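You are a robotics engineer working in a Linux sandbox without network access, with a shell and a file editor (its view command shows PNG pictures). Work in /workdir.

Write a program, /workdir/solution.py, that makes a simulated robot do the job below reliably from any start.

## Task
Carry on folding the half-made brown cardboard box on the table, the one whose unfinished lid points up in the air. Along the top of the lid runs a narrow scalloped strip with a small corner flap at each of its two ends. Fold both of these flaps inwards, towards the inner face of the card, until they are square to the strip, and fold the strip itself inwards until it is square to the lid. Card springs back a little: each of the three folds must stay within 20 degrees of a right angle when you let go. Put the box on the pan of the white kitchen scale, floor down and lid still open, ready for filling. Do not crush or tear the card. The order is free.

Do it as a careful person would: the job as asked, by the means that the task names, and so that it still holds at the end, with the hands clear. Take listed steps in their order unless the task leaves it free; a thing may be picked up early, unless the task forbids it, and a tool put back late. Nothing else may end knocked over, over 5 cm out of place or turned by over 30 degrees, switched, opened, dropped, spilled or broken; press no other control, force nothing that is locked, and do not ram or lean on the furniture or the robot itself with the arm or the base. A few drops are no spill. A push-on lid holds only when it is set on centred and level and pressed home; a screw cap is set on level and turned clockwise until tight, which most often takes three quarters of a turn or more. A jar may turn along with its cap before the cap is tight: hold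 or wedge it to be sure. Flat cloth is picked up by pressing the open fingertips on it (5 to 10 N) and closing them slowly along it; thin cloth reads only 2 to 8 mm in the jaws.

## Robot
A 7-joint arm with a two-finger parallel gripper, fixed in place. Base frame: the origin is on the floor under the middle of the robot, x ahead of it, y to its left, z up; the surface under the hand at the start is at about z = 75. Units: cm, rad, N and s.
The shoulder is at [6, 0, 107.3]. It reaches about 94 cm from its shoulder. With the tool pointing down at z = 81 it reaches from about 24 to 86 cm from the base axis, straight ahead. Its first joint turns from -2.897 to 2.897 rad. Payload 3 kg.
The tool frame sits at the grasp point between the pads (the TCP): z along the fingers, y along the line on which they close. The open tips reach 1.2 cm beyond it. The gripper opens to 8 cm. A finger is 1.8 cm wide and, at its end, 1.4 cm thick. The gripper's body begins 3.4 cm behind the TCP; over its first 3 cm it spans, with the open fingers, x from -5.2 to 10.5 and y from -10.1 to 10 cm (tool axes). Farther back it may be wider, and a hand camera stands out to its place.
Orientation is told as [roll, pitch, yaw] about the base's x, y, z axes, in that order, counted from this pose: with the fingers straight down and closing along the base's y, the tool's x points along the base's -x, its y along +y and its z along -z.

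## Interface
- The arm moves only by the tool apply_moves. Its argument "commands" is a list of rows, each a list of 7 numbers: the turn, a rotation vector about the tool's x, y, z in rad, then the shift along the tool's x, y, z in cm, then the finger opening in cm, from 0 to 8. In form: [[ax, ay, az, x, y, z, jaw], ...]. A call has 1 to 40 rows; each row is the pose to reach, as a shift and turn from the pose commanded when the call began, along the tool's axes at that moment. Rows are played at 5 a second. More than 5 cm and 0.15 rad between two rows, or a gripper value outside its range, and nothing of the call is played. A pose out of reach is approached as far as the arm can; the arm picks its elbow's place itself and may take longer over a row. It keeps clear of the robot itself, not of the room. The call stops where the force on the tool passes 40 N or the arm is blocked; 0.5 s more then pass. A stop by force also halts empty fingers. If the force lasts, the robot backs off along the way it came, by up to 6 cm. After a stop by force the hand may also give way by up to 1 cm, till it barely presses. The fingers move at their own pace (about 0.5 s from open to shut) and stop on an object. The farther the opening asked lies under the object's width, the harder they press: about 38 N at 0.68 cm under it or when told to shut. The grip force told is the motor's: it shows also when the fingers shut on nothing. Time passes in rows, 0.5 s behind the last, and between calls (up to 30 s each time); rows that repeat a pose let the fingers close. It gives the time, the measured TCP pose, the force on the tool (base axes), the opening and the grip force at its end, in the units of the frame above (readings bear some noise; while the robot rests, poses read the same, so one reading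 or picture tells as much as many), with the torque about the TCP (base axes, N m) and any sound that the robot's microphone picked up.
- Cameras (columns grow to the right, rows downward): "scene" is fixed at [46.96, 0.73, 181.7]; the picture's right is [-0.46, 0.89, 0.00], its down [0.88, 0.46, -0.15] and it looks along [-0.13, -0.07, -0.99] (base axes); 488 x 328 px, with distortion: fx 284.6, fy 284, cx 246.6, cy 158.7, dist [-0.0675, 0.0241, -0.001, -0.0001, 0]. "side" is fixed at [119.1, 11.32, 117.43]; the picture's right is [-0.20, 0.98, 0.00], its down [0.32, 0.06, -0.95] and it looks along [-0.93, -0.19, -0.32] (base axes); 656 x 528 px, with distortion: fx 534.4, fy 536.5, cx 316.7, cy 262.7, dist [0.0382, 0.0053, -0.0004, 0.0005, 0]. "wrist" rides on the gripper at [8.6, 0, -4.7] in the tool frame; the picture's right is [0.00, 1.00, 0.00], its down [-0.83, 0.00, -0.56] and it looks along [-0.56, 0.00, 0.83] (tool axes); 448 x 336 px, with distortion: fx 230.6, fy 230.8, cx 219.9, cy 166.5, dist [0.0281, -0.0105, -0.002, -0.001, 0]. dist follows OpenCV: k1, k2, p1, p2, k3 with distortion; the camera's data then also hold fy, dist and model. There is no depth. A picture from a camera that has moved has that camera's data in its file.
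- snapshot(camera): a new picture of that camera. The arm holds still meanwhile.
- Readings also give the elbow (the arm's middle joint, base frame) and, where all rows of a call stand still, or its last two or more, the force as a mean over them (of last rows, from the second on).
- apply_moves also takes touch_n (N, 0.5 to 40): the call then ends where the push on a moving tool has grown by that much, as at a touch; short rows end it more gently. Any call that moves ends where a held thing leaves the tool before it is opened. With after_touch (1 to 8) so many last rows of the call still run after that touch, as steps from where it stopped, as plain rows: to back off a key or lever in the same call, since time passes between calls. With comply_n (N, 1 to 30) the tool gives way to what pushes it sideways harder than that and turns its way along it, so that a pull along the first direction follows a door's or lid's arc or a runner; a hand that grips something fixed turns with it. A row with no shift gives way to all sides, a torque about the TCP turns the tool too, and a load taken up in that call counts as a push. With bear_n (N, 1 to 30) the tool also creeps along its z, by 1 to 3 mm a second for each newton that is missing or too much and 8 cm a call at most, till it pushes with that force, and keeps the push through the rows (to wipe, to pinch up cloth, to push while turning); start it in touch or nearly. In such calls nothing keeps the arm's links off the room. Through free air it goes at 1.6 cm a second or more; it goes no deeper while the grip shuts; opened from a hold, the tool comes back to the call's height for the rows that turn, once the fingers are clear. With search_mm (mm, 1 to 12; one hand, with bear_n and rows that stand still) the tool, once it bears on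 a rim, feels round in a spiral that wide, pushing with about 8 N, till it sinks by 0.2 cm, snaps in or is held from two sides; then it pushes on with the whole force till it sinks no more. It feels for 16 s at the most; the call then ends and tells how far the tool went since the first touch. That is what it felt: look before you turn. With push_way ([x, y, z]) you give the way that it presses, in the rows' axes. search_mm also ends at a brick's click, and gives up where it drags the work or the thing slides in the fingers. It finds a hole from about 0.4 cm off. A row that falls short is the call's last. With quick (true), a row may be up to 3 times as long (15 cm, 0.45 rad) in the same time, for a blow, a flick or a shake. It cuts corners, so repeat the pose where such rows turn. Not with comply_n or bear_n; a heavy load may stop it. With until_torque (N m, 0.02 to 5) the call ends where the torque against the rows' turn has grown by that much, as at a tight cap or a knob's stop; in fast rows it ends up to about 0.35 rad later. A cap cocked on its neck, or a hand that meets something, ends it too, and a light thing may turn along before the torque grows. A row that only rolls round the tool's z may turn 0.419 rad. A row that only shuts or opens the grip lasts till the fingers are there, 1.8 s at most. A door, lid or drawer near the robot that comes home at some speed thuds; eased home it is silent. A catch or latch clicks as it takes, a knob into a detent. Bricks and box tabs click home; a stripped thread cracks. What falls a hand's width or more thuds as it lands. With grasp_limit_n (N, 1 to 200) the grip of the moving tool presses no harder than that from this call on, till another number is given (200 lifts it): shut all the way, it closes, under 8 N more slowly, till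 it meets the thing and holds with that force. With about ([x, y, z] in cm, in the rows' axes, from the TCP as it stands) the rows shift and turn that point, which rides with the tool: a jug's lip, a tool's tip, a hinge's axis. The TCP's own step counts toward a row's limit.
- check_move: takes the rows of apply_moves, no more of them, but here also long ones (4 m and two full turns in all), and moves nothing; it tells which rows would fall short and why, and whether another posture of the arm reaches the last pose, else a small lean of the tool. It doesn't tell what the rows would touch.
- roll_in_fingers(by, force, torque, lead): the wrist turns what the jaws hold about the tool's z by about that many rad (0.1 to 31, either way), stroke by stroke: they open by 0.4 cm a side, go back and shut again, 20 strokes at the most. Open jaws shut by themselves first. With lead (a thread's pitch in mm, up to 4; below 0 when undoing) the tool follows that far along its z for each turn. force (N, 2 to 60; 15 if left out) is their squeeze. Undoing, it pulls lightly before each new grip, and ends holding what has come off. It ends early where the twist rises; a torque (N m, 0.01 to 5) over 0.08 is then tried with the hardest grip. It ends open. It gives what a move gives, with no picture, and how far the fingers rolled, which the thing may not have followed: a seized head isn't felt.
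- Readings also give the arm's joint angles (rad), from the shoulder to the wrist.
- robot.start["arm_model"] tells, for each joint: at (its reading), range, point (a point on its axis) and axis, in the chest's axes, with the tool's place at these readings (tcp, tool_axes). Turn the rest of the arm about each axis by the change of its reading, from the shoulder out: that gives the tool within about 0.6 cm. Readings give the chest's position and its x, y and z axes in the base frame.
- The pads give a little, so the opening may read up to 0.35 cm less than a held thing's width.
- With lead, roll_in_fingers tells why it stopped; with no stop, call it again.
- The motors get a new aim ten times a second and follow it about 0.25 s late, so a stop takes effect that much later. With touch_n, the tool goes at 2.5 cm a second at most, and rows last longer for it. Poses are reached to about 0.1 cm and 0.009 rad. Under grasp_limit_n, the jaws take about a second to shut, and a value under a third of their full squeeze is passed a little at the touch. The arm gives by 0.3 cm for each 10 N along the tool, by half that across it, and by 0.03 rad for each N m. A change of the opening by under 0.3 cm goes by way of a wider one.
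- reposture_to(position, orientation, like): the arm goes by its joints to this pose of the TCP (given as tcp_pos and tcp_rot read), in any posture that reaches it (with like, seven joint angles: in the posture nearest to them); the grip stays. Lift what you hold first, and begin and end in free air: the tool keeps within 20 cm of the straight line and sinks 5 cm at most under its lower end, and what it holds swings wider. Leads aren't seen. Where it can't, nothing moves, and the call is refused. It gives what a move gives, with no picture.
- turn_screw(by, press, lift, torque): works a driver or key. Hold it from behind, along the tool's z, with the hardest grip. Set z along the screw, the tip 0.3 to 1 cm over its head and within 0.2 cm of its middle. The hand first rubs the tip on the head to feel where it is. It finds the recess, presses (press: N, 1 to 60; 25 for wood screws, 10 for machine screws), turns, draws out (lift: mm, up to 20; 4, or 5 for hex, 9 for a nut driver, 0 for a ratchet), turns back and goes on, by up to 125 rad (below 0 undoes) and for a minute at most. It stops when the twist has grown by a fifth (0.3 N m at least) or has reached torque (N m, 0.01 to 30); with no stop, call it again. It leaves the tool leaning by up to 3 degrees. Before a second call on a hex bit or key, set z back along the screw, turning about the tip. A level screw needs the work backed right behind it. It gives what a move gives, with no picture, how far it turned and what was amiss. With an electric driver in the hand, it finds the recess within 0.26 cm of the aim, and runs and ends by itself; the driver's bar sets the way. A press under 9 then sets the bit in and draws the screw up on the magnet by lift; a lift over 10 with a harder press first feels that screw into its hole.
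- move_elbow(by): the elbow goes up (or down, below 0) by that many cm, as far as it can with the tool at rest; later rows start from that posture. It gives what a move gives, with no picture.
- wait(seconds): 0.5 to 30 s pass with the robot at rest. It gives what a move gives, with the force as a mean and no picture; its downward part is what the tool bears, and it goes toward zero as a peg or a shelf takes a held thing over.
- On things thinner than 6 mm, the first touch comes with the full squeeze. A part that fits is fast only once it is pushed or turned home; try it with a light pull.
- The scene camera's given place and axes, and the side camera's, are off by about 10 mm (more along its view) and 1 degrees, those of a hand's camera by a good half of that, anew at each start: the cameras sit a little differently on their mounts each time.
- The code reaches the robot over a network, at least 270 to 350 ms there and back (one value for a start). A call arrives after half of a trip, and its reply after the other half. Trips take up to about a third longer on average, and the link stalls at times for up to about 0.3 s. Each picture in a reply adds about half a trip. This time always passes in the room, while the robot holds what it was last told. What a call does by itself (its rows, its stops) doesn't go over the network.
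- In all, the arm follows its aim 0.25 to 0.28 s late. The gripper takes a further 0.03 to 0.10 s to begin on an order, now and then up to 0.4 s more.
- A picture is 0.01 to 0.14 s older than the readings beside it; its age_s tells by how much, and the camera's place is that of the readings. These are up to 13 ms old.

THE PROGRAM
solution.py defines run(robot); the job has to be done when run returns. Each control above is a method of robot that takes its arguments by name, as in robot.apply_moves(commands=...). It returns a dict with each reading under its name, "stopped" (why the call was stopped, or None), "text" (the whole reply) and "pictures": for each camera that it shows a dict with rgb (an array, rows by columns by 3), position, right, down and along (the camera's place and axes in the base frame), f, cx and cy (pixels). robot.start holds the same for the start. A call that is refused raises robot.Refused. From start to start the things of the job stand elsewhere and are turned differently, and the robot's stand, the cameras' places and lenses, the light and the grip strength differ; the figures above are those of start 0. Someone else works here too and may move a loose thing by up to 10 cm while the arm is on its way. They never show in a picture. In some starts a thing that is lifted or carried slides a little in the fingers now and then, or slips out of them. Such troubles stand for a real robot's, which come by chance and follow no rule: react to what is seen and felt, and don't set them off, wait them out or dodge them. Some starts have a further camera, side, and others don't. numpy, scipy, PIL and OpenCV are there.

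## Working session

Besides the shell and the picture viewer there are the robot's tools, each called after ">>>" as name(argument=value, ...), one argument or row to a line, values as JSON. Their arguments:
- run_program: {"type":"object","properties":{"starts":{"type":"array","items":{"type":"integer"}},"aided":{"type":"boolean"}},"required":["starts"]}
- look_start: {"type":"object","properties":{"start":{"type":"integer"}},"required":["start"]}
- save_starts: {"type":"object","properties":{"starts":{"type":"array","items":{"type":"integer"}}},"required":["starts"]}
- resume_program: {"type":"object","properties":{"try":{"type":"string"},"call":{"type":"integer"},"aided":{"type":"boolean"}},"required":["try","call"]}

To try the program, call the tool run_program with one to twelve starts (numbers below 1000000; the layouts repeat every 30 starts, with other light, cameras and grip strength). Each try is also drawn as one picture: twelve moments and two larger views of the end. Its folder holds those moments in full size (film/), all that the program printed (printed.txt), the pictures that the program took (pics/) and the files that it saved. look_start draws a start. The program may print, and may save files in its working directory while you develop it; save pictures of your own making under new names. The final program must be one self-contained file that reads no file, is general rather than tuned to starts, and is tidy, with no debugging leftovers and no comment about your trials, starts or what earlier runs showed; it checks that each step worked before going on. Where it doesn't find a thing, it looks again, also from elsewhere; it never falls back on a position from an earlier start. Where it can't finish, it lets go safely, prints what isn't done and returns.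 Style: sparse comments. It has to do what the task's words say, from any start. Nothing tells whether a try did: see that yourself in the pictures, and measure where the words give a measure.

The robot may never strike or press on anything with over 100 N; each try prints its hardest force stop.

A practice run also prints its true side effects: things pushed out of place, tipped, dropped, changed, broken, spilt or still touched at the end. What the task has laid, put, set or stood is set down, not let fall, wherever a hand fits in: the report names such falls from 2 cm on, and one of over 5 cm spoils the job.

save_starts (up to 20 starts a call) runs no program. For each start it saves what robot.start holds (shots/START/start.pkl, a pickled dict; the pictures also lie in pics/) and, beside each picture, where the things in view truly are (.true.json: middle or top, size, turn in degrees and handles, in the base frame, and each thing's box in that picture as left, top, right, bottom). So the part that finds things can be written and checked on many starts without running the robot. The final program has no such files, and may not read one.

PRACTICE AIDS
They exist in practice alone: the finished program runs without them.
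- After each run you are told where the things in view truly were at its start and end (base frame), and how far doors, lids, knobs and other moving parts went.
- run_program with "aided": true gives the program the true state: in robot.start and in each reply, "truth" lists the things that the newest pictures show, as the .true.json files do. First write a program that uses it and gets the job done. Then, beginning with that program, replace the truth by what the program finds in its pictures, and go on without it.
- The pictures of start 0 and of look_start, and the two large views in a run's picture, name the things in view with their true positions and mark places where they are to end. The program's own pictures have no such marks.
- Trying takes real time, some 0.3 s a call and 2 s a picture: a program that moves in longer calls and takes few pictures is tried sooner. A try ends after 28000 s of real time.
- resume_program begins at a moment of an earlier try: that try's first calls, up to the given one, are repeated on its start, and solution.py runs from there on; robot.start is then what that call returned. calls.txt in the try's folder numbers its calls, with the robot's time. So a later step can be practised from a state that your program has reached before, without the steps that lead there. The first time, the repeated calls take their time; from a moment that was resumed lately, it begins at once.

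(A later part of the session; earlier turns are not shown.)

```bash
cd /workdir && sed -n 1090,1221p solution.py; for r in 106_start78 107_start78 108_start78; do echo == $r; ls runs/$r; cat runs/$r/printed.txt | cut -c1-220 | head -60; done
```

```text
        try:
            self.box = changed(self.box, [WALL, LID, STRIP], FOLDED)
            arm.follow(path[1:], step=1.5)
        finally:
            arm.follow([shifted(arm.pose, 6 * UP)], step=1)

    def in_hand(self, flip):
        """Place, yaw and tilt of the box, as the hand's pose tells them."""
        p, R = self.arm.pose
        yaw = bearing(flip * R[:, 1])
        return p + grip_height(self.box) * R[:, 2] - HALF_DEPTH * level(yaw), yaw, np.arcsin(-R[:, 2] @ level(yaw))

    def set_down(self, height, flip):
        """Lower the box till its front edge touches, as it should at `height`, and ease it level."""
        arm = self.arm
        for end, step in ((height + 1.0, 0.4), (TABLE - 0.4, 0.12)):
            drop = self.in_hand(flip)[0][2] - end
            if drop > 0 and arm.follow([shifted(arm.pose, -drop * UP)], step=step, touch=2.5):
                break
        place, yaw, tilt = self.in_hand(flip)
        arm.follow([wall_grip(standing(self.box, place + 0.2 * UP, yaw, angle), flip)
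                    for angle in np.linspace(tilt, 0, 10)], touch=5.0)

    def release(self, height, flip):
        arm = self.arm
        try:
            if arm.holding:
                self.set_down(height, flip)
        finally:
            place, yaw, tilt = self.in_hand(flip)
            self.box, held = (standing(self.box, changed(place, Z, height), yaw, angle) for angle in (0, tilt))
            arm.grip(8)
            # A box that has slid hangs on the hand by its strip, till the hand sinks back.
            if place[2] > height + 0.8:
                arm.follow([wall_grip(held, flip)], step=0.4, touch=2.5)
            arm.follow(way_out(held, flip, arm.pose[0]), step=2)

    def carry_over(self, carry):
        """Lift the box and bring it over the scale; where that fails, take it back to where it stood."""
        arm = self.arm
        width = arm.width
        arm.follow(carry.lift + carry.across[:1], step=0.5, swing=0.065)
        if arm.width < width - 0.025:
            raise Setback("the box slid in the fingers")
        touched = arm.follow(carry.across[1:], step=2, swing=0.05, touch=2.0)
        if touched or not self.scale_is_under(carry.arrival):
            reached = np.argmin([np.linalg.norm(arm.row(pose)[:6]) for pose in carry.across])
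            way_back = [shifted(pose, 0.5 * UP) for pose in carry.across[:reached][::-1]]
            arm.follow(way_back, step=2, swing=0.05, touch=6.0)
            raise Setback("the box met something on its way" if touched else "the scale is not where it was")

    def place(self):
        arm = self.arm
        self.locate_scale()
        options = carries(self.box, self.scale, {STRIP, *self.open_folds()})
        path = arm.choose([carry.path for carry in options], jaw=8)
        carry = next(carry for carry in options if carry.path is path)
        self.confirm_box()
        height = TABLE if tipped(self.box) else self.box[Z]
        try:
            self.approach(carry.entry[1:2])
            self.confirm_box()
            self.approach(carry.entry[2:])
            self.pinch()
            self.carry_over(carry)
            height = PAN
        finally:
            if arm.jaw == 0:
                self.release(height, carry.flip)
            else:
                arm.follow(way_out(self.box, carry.flip, arm.pose[0]), step=2)

    # ---- the order of work

    def on_pan(self):
        box = self.box
        if self.scale is None or abs(box[Z] - PAN) > 0.7 or tipped(box):
            return False
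        scale = self.scale_in(self.views, self.scale)
        self.scale = self.scale if scale is None else scale
        return np.linalg.norm(box[:2] - self.scale[:2]) < 2.5

    def open_folds(self):
        """Flaps are best put right before the strip comes down."""
        limits = {joint: deg(16 if strip_down(self.box) else 9) for joint in FOLDS} | {STRIP: deg(12)}
        return [joint for joint in FOLDS if abs(self.box[joint] - SQUARE) > limits[joint]]

    def open_steps(self):
        if self.box[WALL] < deg(-45):
            return [RAISING]
        if tipped(self.box):
            return [PLACING] + self.open_folds()
        steps = self.open_folds() + [PLACING] * (not self.on_pan())
        folded = changed(self.box, [WALL, LID, STRIP], FOLDED)
        if not any(feasible(way_in(folded, flip), 1.5) for flip in (1, -1)):
            steps.sort(key=lambda step: step == STRIP)  # The folded strip would bar the way to the front wall.
        return [RIGHTING] * int(overhang(self.box) > (2.0 if steps == [PLACING] else 2.9)) + steps

    def work(self):
        """Look, do the next open step, and look again. Returns the steps that are not done."""
        actions = {RAISING: self.raise_lid, RIGHTING: self.right_lid, FLAP_R: lambda: self.fold_flap(FLAP_R),
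                   FLAP_L: lambda: self.fold_flap(FLAP_L), STRIP: self.fold_strip, PLACING: self.place}
        tries, too_far = dict.fromkeys(actions, 0), set()
        steps = [*FOLDS, PLACING]
        for _ in range(ROUNDS):
            try:
                self.survey()
                steps = self.open_steps()
                step = next((step for step in steps if tries[step] < TRIES_PER_STEP and step not in too_far), None)
                if step is None:
                    break
                tries[step] += 1
                actions[step]()
                if step == PLACING:
                    too_far.clear()
            except OutOfReach:
                # The strip waits for the flaps, unless the wrist would press on it in the carry.
                too_far |= {step, STRIP} if step in FOLDS and not faces_away(self.box) else {step}
            except Setback as setback:
                print(f"Looking again, as {setback}.")
            except NotFound as trouble:
                print(f"Stopping, as {trouble}.")
                break
        return [step for step in steps if step != RIGHTING]


def run(robot):
    steps = Job(robot).work()
    for step in steps:
        print(f"Not done: {TASKS[step]}.")
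    if not steps:
        print("Done: the three folds are square and the box stands on the scale.")
== 106_start78
calls.txt
film
film.png
pics
printed.txt
solution.py
Looking again, as the box met something on its way.
Looking again, as the box met something on its way.
Looking again, as the box met something on its way.
Done: the three folds are square and the box stands on the scale.
== 107_start78
calls.txt
film
film.png
pics
printed.txt
rec.pkl
solution.py
S 6 -10 -1 29 9 10 err 0.2 1  m 0.85
S 21 -5 4 30 9 11 err 0.2 1  m 0.84
S 40 -12 1 26 10 89 err 0.2 1  m 0.84
S 55 -6 5 27 10 89 err 0.3 0  m 0.87
S 74 -12 5 26 90 89 err 0.2 1  m 0.88
S 88 -13 20 84 94 89 err 0.2 4  m 0.81
  scale 94 0.2
   c 103 14 None t 238.6 [64.14, 25.46, 82.24] F [-0.1, -0.1, -0.1] T [0.03, -0.01, 0.01] w 0.06 35.8 
   c 104 40 2.0 t 247.4 [54.64, 29.25, 82.35] F [0.8, -0.1, -0.5] T [0.03, 0.02, 0.0] w 0.06 36.2 
   c 105 36 2.0 t 260.0 [36.71, 51.04, 82.21] F [-0.6, -0.6, -0.4] T [-0.03, 0.01, 0.0] w 0.06 35.7 
  hover 106 True (13, [78.2, 80.9]) 0.06 35.7
  down 109 81.1 flip -1 None
S 118 -5 19 80 94 88 err 0.1 4  m 0.85
Done: the three folds are square and the box stands on the scale.
== 108_start78
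calls.txt
film
film.png
pics
printed.txt
solution.py
t: 213.2
tcp_pos: [54.89, 29.19, 82.39]
tcp_rot: [0.23, 0.0, 0.461]
wrist_force: [0.6, -0.3, -0.2]
wrist_torque: [0.01, -0.03, -0.01]
grip_width: 0.0
finger_force: 35.0
joint angles: [0.604, 0.469, -0.094, 2.128, 0.503, 0.59, -0.367]
elbow: [24.36, 11.65, 131.57]
joints allow a turn about the tool's z of: [2.618, -4.189]
chest position: [0.0, -0.02, 107.31]
chest axes: [[1.0, 0.0, 0.0], [0.0, 1.0, 0.0], [0.0, 0.0, 1.
[0.0, 0.9, -0.2]
[51.6, 35.9, 76.4] -64.0 13 [75.0, 77.7]
[51.6, 35.9, 76.4] -64.0 13 [75.0, 77.7]
```

```bash
cd /workdir && wc -l runs/106_start78/calls.txt && cut -c1-200 runs/106_start78/calls.txt | tail -130
```

```text
233 runs/106_start78/calls.txt
104 253.9 s reposture_to
105 255.2 s apply_moves
106 255.5 s check_move
107 255.9 s snapshot
108 262.2 s apply_moves
109 264.4 s apply_moves
110 265.6 s apply_moves
111 268.9 s reposture_to
112 270.5 s apply_moves
113 270.9 s snapshot
114 275.1 s reposture_to
115 275.4 s snapshot
116 279.3 s reposture_to
117 279.7 s snapshot
118 284.7 s reposture_to
119 285.1 s snapshot
120 289.7 s reposture_to
121 290.0 s snapshot
122 294.6 s reposture_to
123 295.0 s snapshot
124 300.9 s reposture_to
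125 302.2 s apply_moves
126 302.6 s check_move
127 303.0 s snapshot
128 310.4 s apply_moves
129 310.9 s snapshot
130 315.8 s apply_moves
131 317.3 s apply_moves
132 321.0 s apply_moves
133 330.1 s apply_moves
134 338.9 s apply_moves
135 340.4 s apply_moves
136 343.3 s apply_moves
137 344.8 s apply_moves
138 347.5 s apply_moves
139 352.0 s apply_moves
140 353.3 s apply_moves
141 355.8 s reposture_to
142 356.3 s snapshot
143 360.1 s reposture_to
144 360.4 s snapshot
145 364.6 s reposture_to
146 365.0 s snapshot
147 378.1 s reposture_to
148 379.9 s apply_moves
149 380.3 s check_move
150 380.7 s snapshot
151 387.1 s apply_moves
152 389.2 s apply_moves
153 390.5 s apply_moves
154 393.7 s reposture_to
155 395.3 s apply_moves
156 395.8 s snapshot
157 400.0 s reposture_to
158 400.4 s snapshot
159 404.2 s reposture_to
160 404.6 s snapshot
161 408.7 s reposture_to
162 409.1 s snapshot
163 412.9 s reposture_to
164 413.3 s snapshot
165 417.8 s reposture_to
166 418.1 s snapshot
167 424.0 s reposture_to
168 425.5 s apply_moves
169 425.9 s check_move
170 426.2 s snapshot
171 433.8 s apply_moves
172 434.2 s snapshot
173 439.2 s apply_moves
174 440.9 s apply_moves
175 444.7 s apply_moves
176 453.7 s apply_moves
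177 462.4 s apply_moves
178 464.0 s apply_moves
179 466.9 s apply_moves
180 468.4 s apply_moves
181 471.1 s apply_moves
182 475.8 s apply_moves
183 477.1 s apply_moves
184 479.6 s reposture_to
185 480.1 s snapshot
186 483.9 s reposture_to
187 484.3 s snapshot
188 488.5 s reposture_to
189 488.9 s snapshot
190 494.5 s reposture_to
191 495.8 s apply_moves
192 496.1 s check_move
193 496.5 s snapshot
194 502.8 s apply_moves
195 504.9 s apply_moves
196 506.3 s apply_moves
197 509.4 s reposture_to
198 511.1 s apply_moves
199 511.5 s snapshot
200 515.7 s reposture_to
201 516.1 s snapshot
202 520.0 s reposture_to
203 520.3 s snapshot
204 525.0 s reposture_to
205 525.4 s snapshot
206 529.9 s reposture_to
207 530.2 s snapshot
208 534.8 s reposture_to
209 535.1 s snapshot
210 541.0 s reposture_to
211 542.3 s apply_moves
212 542.7 s check_move
213 543.0 s snapshot
214 550.6 s apply_moves
215 551.0 s snapshot
216 555.9 s apply_moves
217 557.4 s apply_moves
218 561.1 s apply_moves
219 569.9 s apply_moves
220 582.4 s apply_moves
221 582.8 s snapshot
222 584.1 s apply_moves
223 587.7 s apply_moves
224 590.6 s apply_moves
225 592.1 s apply_moves
226 596.8 s apply_moves
227 598.1 s apply_moves
228 600.6 s reposture_to
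229 600.9 s snapshot
230 605.1 s reposture_to
231 605.5 s snapshot
232 609.4 s reposture_to
233 609.8 s snapshot
```

```bash
cd /workdir && cat runs/108_start78/solution.py | tail -30; head -3 runs/108_start78/calls.txt; cp runs/108_start78/solution.py solution.py
```

```text
def run(robot):
    s = robot.start
    print(s['text'][:420])
    print(robot.wait(seconds=1.5)['wrist_force'])
    for cam in ('scene', 'wrist'):
        for t in robot.snapshot(camera=cam).get('truth') or []:
            if t['name'] == 'half-folded box': print(t['centre'], t['yaw'], t['tilt'], t['foot_top_z'])
1 2.5 s reposture_to
2 2.9 s snapshot
3 7.2 s reposture_to
```

>>> resume_program(
  try="106_start78",
  call=134,
  aided=true,
)

```text
start 78: the program ran to its end; ended at 341 s after 3 calls; force stops 0; side effects: half box front is still touched; half box lip is still touched; picture: runs/110_start78/film.png
truly, at the start (base frame, cm): right lid corner flap middle [45.7, 24.6, 95.9], turned to 10.0 degrees (shut 90.0, open 0.0); left lid corner flap middle [58.1, 8.0, 95.9], turned to 10.0 degrees (shut 90.0, open 0.0); front lid skirt middle [51.6, 16.1, 96.0], turned to 30.0 degrees (shut 90.0, open 0.0); half-folded box middle [58.7, 21.4, 75.0], turned 37.0 degrees; kitchen scale pan top [41.6, 55.8, 76.8], turned -45.0 degrees; lid left locking tongue middle [57.7, 7.3, 92.2], turned to -0.0 degrees (shut 11.0, open 0.0); lid right locking tongue middle [45.0, 24.4, 92.2], turned to -0.0 degrees (shut 11.0, open 0.0); lid panel middle [52.0, 16.3, 88.0], turned to -0.0 degrees (shut 90.0, open 0.0); left lid skirt middle [58.3, 7.9, 87.5], turned to -0.0 degrees (shut 90.0, open 0.0); right lid skirt middle [45.7, 24.8, 87.5], turned to -0.0 degrees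 (shut 90.0, open 0.0); back wall middle [53.4, 17.4, 78.5], turned to 79.5 degrees (shut 90.0, open 0.0); back right locking tongue middle [51.1, 25.7, 79.4], turned to -0.0 degrees (shut 25.0, open 0.0); back left corner flap middle [60.1, 12.8, 78.8], turned to 93.0 degrees (shut 90.0, open 0.0); back right corner flap middle [50.9, 25.1, 78.8], turned to 93.0 degrees (shut 90.0, open 0.0); front left locking tongue middle [65.9, 17.5, 79.6], turned to 25.0 degrees (shut 25.0, open 0.0); front right locking tongue middle [57.0, 29.4, 79.6], turned to 25.0 degrees (shut 25.0, open 0.0)
truly, at the end (base frame, cm): right lid corner flap middle [56.1, 33.4, 94.9], turned to 89.4 degrees (shut 90.0, open 0.0); front lid skirt middle [56.8, 25.2, 97.1], turned to 70.9 degrees (shut 90.0, open 0.0); half-folded box middle [55.3, 25.1, 76.8], turned 5.0 degrees; kitchen scale pan top [41.6, 55.8, 76.8], turned -45.0 degrees; front wall middle [62.0, 25.7, 78.4], turned to 90.0 degrees (shut 90.0, open 0.0); front right locking tongue middle [59.3, 32.9, 80.1], turned to 25.0 degrees (shut 25.0, open 0.0); front left locking tongue middle [60.6, 18.1, 80.1], turned to 25.0 degrees (shut 25.0, open 0.0); front right corner flap middle [58.6, 33.2, 79.2], turned to 89.9 degrees (shut 90.0, open 0.0); front left corner flap middle [59.9, 17.6, 79.2], turned to 90.0 degrees (shut 90.0, open 0.0); right wall middle [55.6, 33.1, 79.9], turned to 90.0 degrees (shut 90.0, open 0.0); left wall middle [57.0, 17.2, 79.9], turned to 90.0 degrees (shut 90.0, open 0.0); back right locking tongue middle [52.5, 32.9, 82.0], turned to -0.0 degrees (shut 25.0, open 0.0); back right corner flap middle [52.1, 32.5, 81.3], turned to 93.0 degrees (shut 90.0, open 0.0); back wall middle [50.2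, 24.6, 81.9], turned to 83.0 degrees (shut 90.0, open 0.0); back left corner flap middle [53.5, 17.2, 81.3], turned to 93.0 degrees (shut 90.0, open 0.0); lid panel middle [52.7, 24.8, 91.2], turned to 8.7 degrees (shut 90.0, open 0.0)
truly, parts that move: right lid corner flap turns from 90 (shut) to 0 (open) degrees: 10 at the start, 10 to 89.4 on the way, 89.4 at the end; left lid corner flap turns from 90 (shut) to 0 (open) degrees: 10 at the start, 10 to 89.4 on the way, 89.2 at the end; front lid skirt turns from 90 (shut) to 0 (open) degrees: 30 at the start, 30 to 90.9 on the way, 70.9 at the end; lid left locking tongue turns from 11 (shut) to 0 (open) degrees: -0 at the start, -0 to -0 on the way, 0 at the end; lid right locking tongue turns from 11 (shut) to 0 (open) degrees: -0 at the start, -0 to -0 on the way, 0 at the end; lid panel turns from 90 (shut) to 0 (open) degrees: -0 at the start, -0 to 25.1 on the way, 8.7 at the end; left lid skirt turns from 90 (shut) to 0 (open) degrees: -0 at the start, -0 to 0.1 on the way, 0 at the end; right lid skirt turns from 90 (shut) to 0 (open) degrees: -0 at the start, -0 to 0.1 on the way, 0 at the end
t: 337.0
tcp_pos: [63.11, 25.93, 82.93]
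tcp_rot: [0.222, -0.001, 1.763]
wrist_force: [0.9, -0.4, 0.0]
wrist_torque: [0.04, -0.06, -0.02]
grip_width: 0.0
finger_force: 27.7
joint angles: [0.431, 0.667, -0.019, 1.71, 0.073, 0.981, -1.395]
elbow: [29.86, 10.75, 126.77]
joints allow a turn about the tool's z of: [3.84, -2.793]
chest position: [0.0, -0.02, 107.31]
chest axes: [[1.0, 0.0, 0.0], [0.0, 1.0, 0.0], [0.0, 0.0, 
[0.1, 0.9, -0.2]
[55.3, 25.1, 76.8] 5.0 17 [75.0, 78.5]
[55.3, 25.1, 76.8] 5.0 17 [75.0, 78.5]
```

>>> resume_program(
  try="106_start78",
  call=177,
  aided=true,
)

```text
start 78: the program ran to its end; ended at 467 s after 3 calls; force stops 0; side effects: half box front is still touched; picture: runs/111_start78/film.png
truly, at the start (base frame, cm): right lid corner flap middle [45.7, 24.6, 95.9], turned to 10.0 degrees (shut 90.0, open 0.0); left lid corner flap middle [58.1, 8.0, 95.9], turned to 10.0 degrees (shut 90.0, open 0.0); front lid skirt middle [51.6, 16.1, 96.0], turned to 30.0 degrees (shut 90.0, open 0.0); half-folded box middle [58.7, 21.4, 75.0], turned 37.0 degrees; kitchen scale pan top [41.6, 55.8, 76.8], turned -45.0 degrees; lid left locking tongue middle [57.7, 7.3, 92.2], turned to -0.0 degrees (shut 11.0, open 0.0); lid right locking tongue middle [45.0, 24.4, 92.2], turned to -0.0 degrees (shut 11.0, open 0.0); lid panel middle [52.0, 16.3, 88.0], turned to -0.0 degrees (shut 90.0, open 0.0); left lid skirt middle [58.3, 7.9, 87.5], turned to -0.0 degrees (shut 90.0, open 0.0); right lid skirt middle [45.7, 24.8, 87.5], turned to -0.0 degrees (shut 90.0, open 0.0); back wall middle [53.4, 17.4, 78.5], turned to 79.5 degrees (shut 90.0, open 0.0); back right locking tongue middle [51.1, 25.7, 79.4], turned to -0.0 degrees (shut 25.0, open 0.0);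 back left corner flap middle [60.1, 12.8, 78.8], turned to 93.0 degrees (shut 90.0, open 0.0); back right corner flap middle [50.9, 25.1, 78.8], turned to 93.0 degrees (shut 90.0, open 0.0); front left locking tongue middle [65.9, 17.5, 79.6], turned to 25.0 degrees (shut 25.0, open 0.0); front right locking tongue middle [57.0, 29.4, 79.6], turned to 25.0 degrees (shut 25.0, open 0.0)
truly, at the end (base frame, cm): front lid skirt middle [60.0, 23.0, 98.4], turned to 81.6 degrees (shut 90.0, open 0.0); half-folded box middle [57.6, 21.5, 79.9], turned 35.0 degrees; kitchen scale pan top [41.6, 55.8, 76.8], turned -45.0 degrees; front wall middle [63.1, 25.2, 81.9], turned to 89.9 degrees (shut 90.0, open 0.0); front left corner flap middle [65.2, 17.2, 82.6], turned to 89.9 degrees (shut 90.0, open 0.0); front right corner flap middle [56.3, 30.1, 82.6], turned to 89.9 degrees (shut 90.0, open 0.0); left wall middle [62.8, 15.3, 83.0], turned to 90.0 degrees (shut 90.0, open 0.0); right wall middle [53.7, 28.5, 83.1], turned to 90.0 degrees (shut 90.0, open 0.0); back left corner flap middle [59.8, 13.6, 84.0], turned to 93.0 degrees (shut 90.0, open 0.0); back wall middle [53.3, 18.5, 84.6], turned to 86.5 degrees (shut 90.0, open 0.0); back right corner flap middle [51.1, 26.3, 84.1], turned to 93.0 degrees (shut 90.0, open 0.0); back right locking tongue middle [51.1, 26.7, 85.0], turned to 0.0 degrees (shut 25.0, open 0.0); lid panel middle [56.0, 20.3, 93.6], turned to 17.5 degrees (shut 90.0, open 0.0); left lid skirt middle [61.8, 11.5, 93.1], turned to 0.2 degrees (shut 90.0, open 0.0); right lid skirt middle [49.9, 28.9, 93.2], turned to 0.2 degrees (shut 90.0, open 0.0); lid left locking tongue middle [63.7, 12.6, 97.3], turned to 0.0 degrees (shut 11.0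, open 0.0)
truly, parts that move: right lid corner flap turns from 90 (shut) to 0 (open) degrees: 10 at the start, 10 to 10 on the way, 10 at the end; left lid corner flap turns from 90 (shut) to 0 (open) degrees: 10 at the start, 10 to 89.2 on the way, 89.2 at the end; front lid skirt turns from 90 (shut) to 0 (open) degrees: 30 at the start, 30 to 88.4 on the way, 81.6 at the end; lid left locking tongue turns from 11 (shut) to 0 (open) degrees: -0 at the start, -0 to -0 on the way, 0 at the end; lid right locking tongue turns from 11 (shut) to 0 (open) degrees: -0 at the start, -0 to -0 on the way, 0 at the end; lid panel turns from 90 (shut) to 0 (open) degrees: -0 at the start, -0 to 20.1 on the way, 17.5 at the end; left lid skirt turns from 90 (shut) to 0 (open) degrees: -0 at the start, -0 to 0.2 on the way, 0.2 at the end; right lid skirt turns from 90 (shut) to 0 (open) degrees: -0 at the start, -0 to 0.2 on the way, 0.2 at the end
t: 463.3
tcp_pos: [63.33, 25.23, 82.7]
tcp_rot: [0.224, -0.005, 2.175]
wrist_force: [0.5, -0.3, -0.5]
wrist_torque: [0.05, -0.06, -0.03]
grip_width: 0.06
finger_force: 35.7
joint angles: [0.429, 0.67, -0.007, 1.71, -0.037, 0.983, -1.728]
elbow: [29.96, 10.85, 126.67]
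joints allow a turn about the tool's z of: [4.363, -2.443]
chest position: [0.0, -0.02, 107.31]
chest axes: [[1.0, 0.0, 0.0], [0.0, 1.0, 0.0], [0.0, 0.0
[0.1, 0.9, -0.6]
[57.6, 21.5, 79.9] 35.0 13 [78.5, 81.3]
[57.6, 21.5, 79.9] 35.0 13 [78.5, 81.3]
```

```bash
cd /workdir && cp dev/final_v3.py solution.py && cmp solution.py runs/109_start94/solution.py && echo restored
```

```text
restored
```

```bash
cd /workdir && cmp solution.py dev/final_v3.py && for r in runs/106_* runs/109_*; do cmp -s solution.py $r/solution.py && echo "same $r: $(tail -1 $r/printed.txt | cut -c1-40) setbacks=$(grep -c 'Looking again' $r/printed.txt)" || echo "DIFFERENT $r"; done
```

```text
same runs/106_start100: Done: the three folds are square and the setbacks=0
same runs/106_start104: Done: the three folds are square and the setbacks=0
same runs/106_start276: Done: the three folds are square and the setbacks=0
same runs/106_start306: Done: the three folds are square and the setbacks=0
same runs/106_start72: Done: the three folds are square and the setbacks=0
same runs/106_start73: Done: the three folds are square and the setbacks=0
same runs/106_start75: Done: the three folds are square and the setbacks=0
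same runs/106_start76: Done: the three folds are square and the setbacks=0
same runs/106_start77: Done: the three folds are square and the setbacks=0
same runs/106_start78: Done: the three folds are square and the setbacks=3
same runs/109_start80: Done: the three folds are square and the setbacks=0
same runs/109_start81: Done: the three folds are square and the setbacks=0
same runs/109_start83: Done: the three folds are square and the setbacks=0
same runs/109_start85: Done: the three folds are square and the setbacks=0
same runs/109_start89: Done: the three folds are square and the setbacks=0
same runs/109_start90: Done: the three folds are square and the setbacks=0
same runs/109_start91: Done: the three folds are square and the setbacks=0
same runs/109_start94: Done: the three folds are square and the setbacks=0
same runs/109_start98: Done: the three folds are square and the setbacks=0
same runs/109_start99: Done: the three folds are square and the setbacks=0
```

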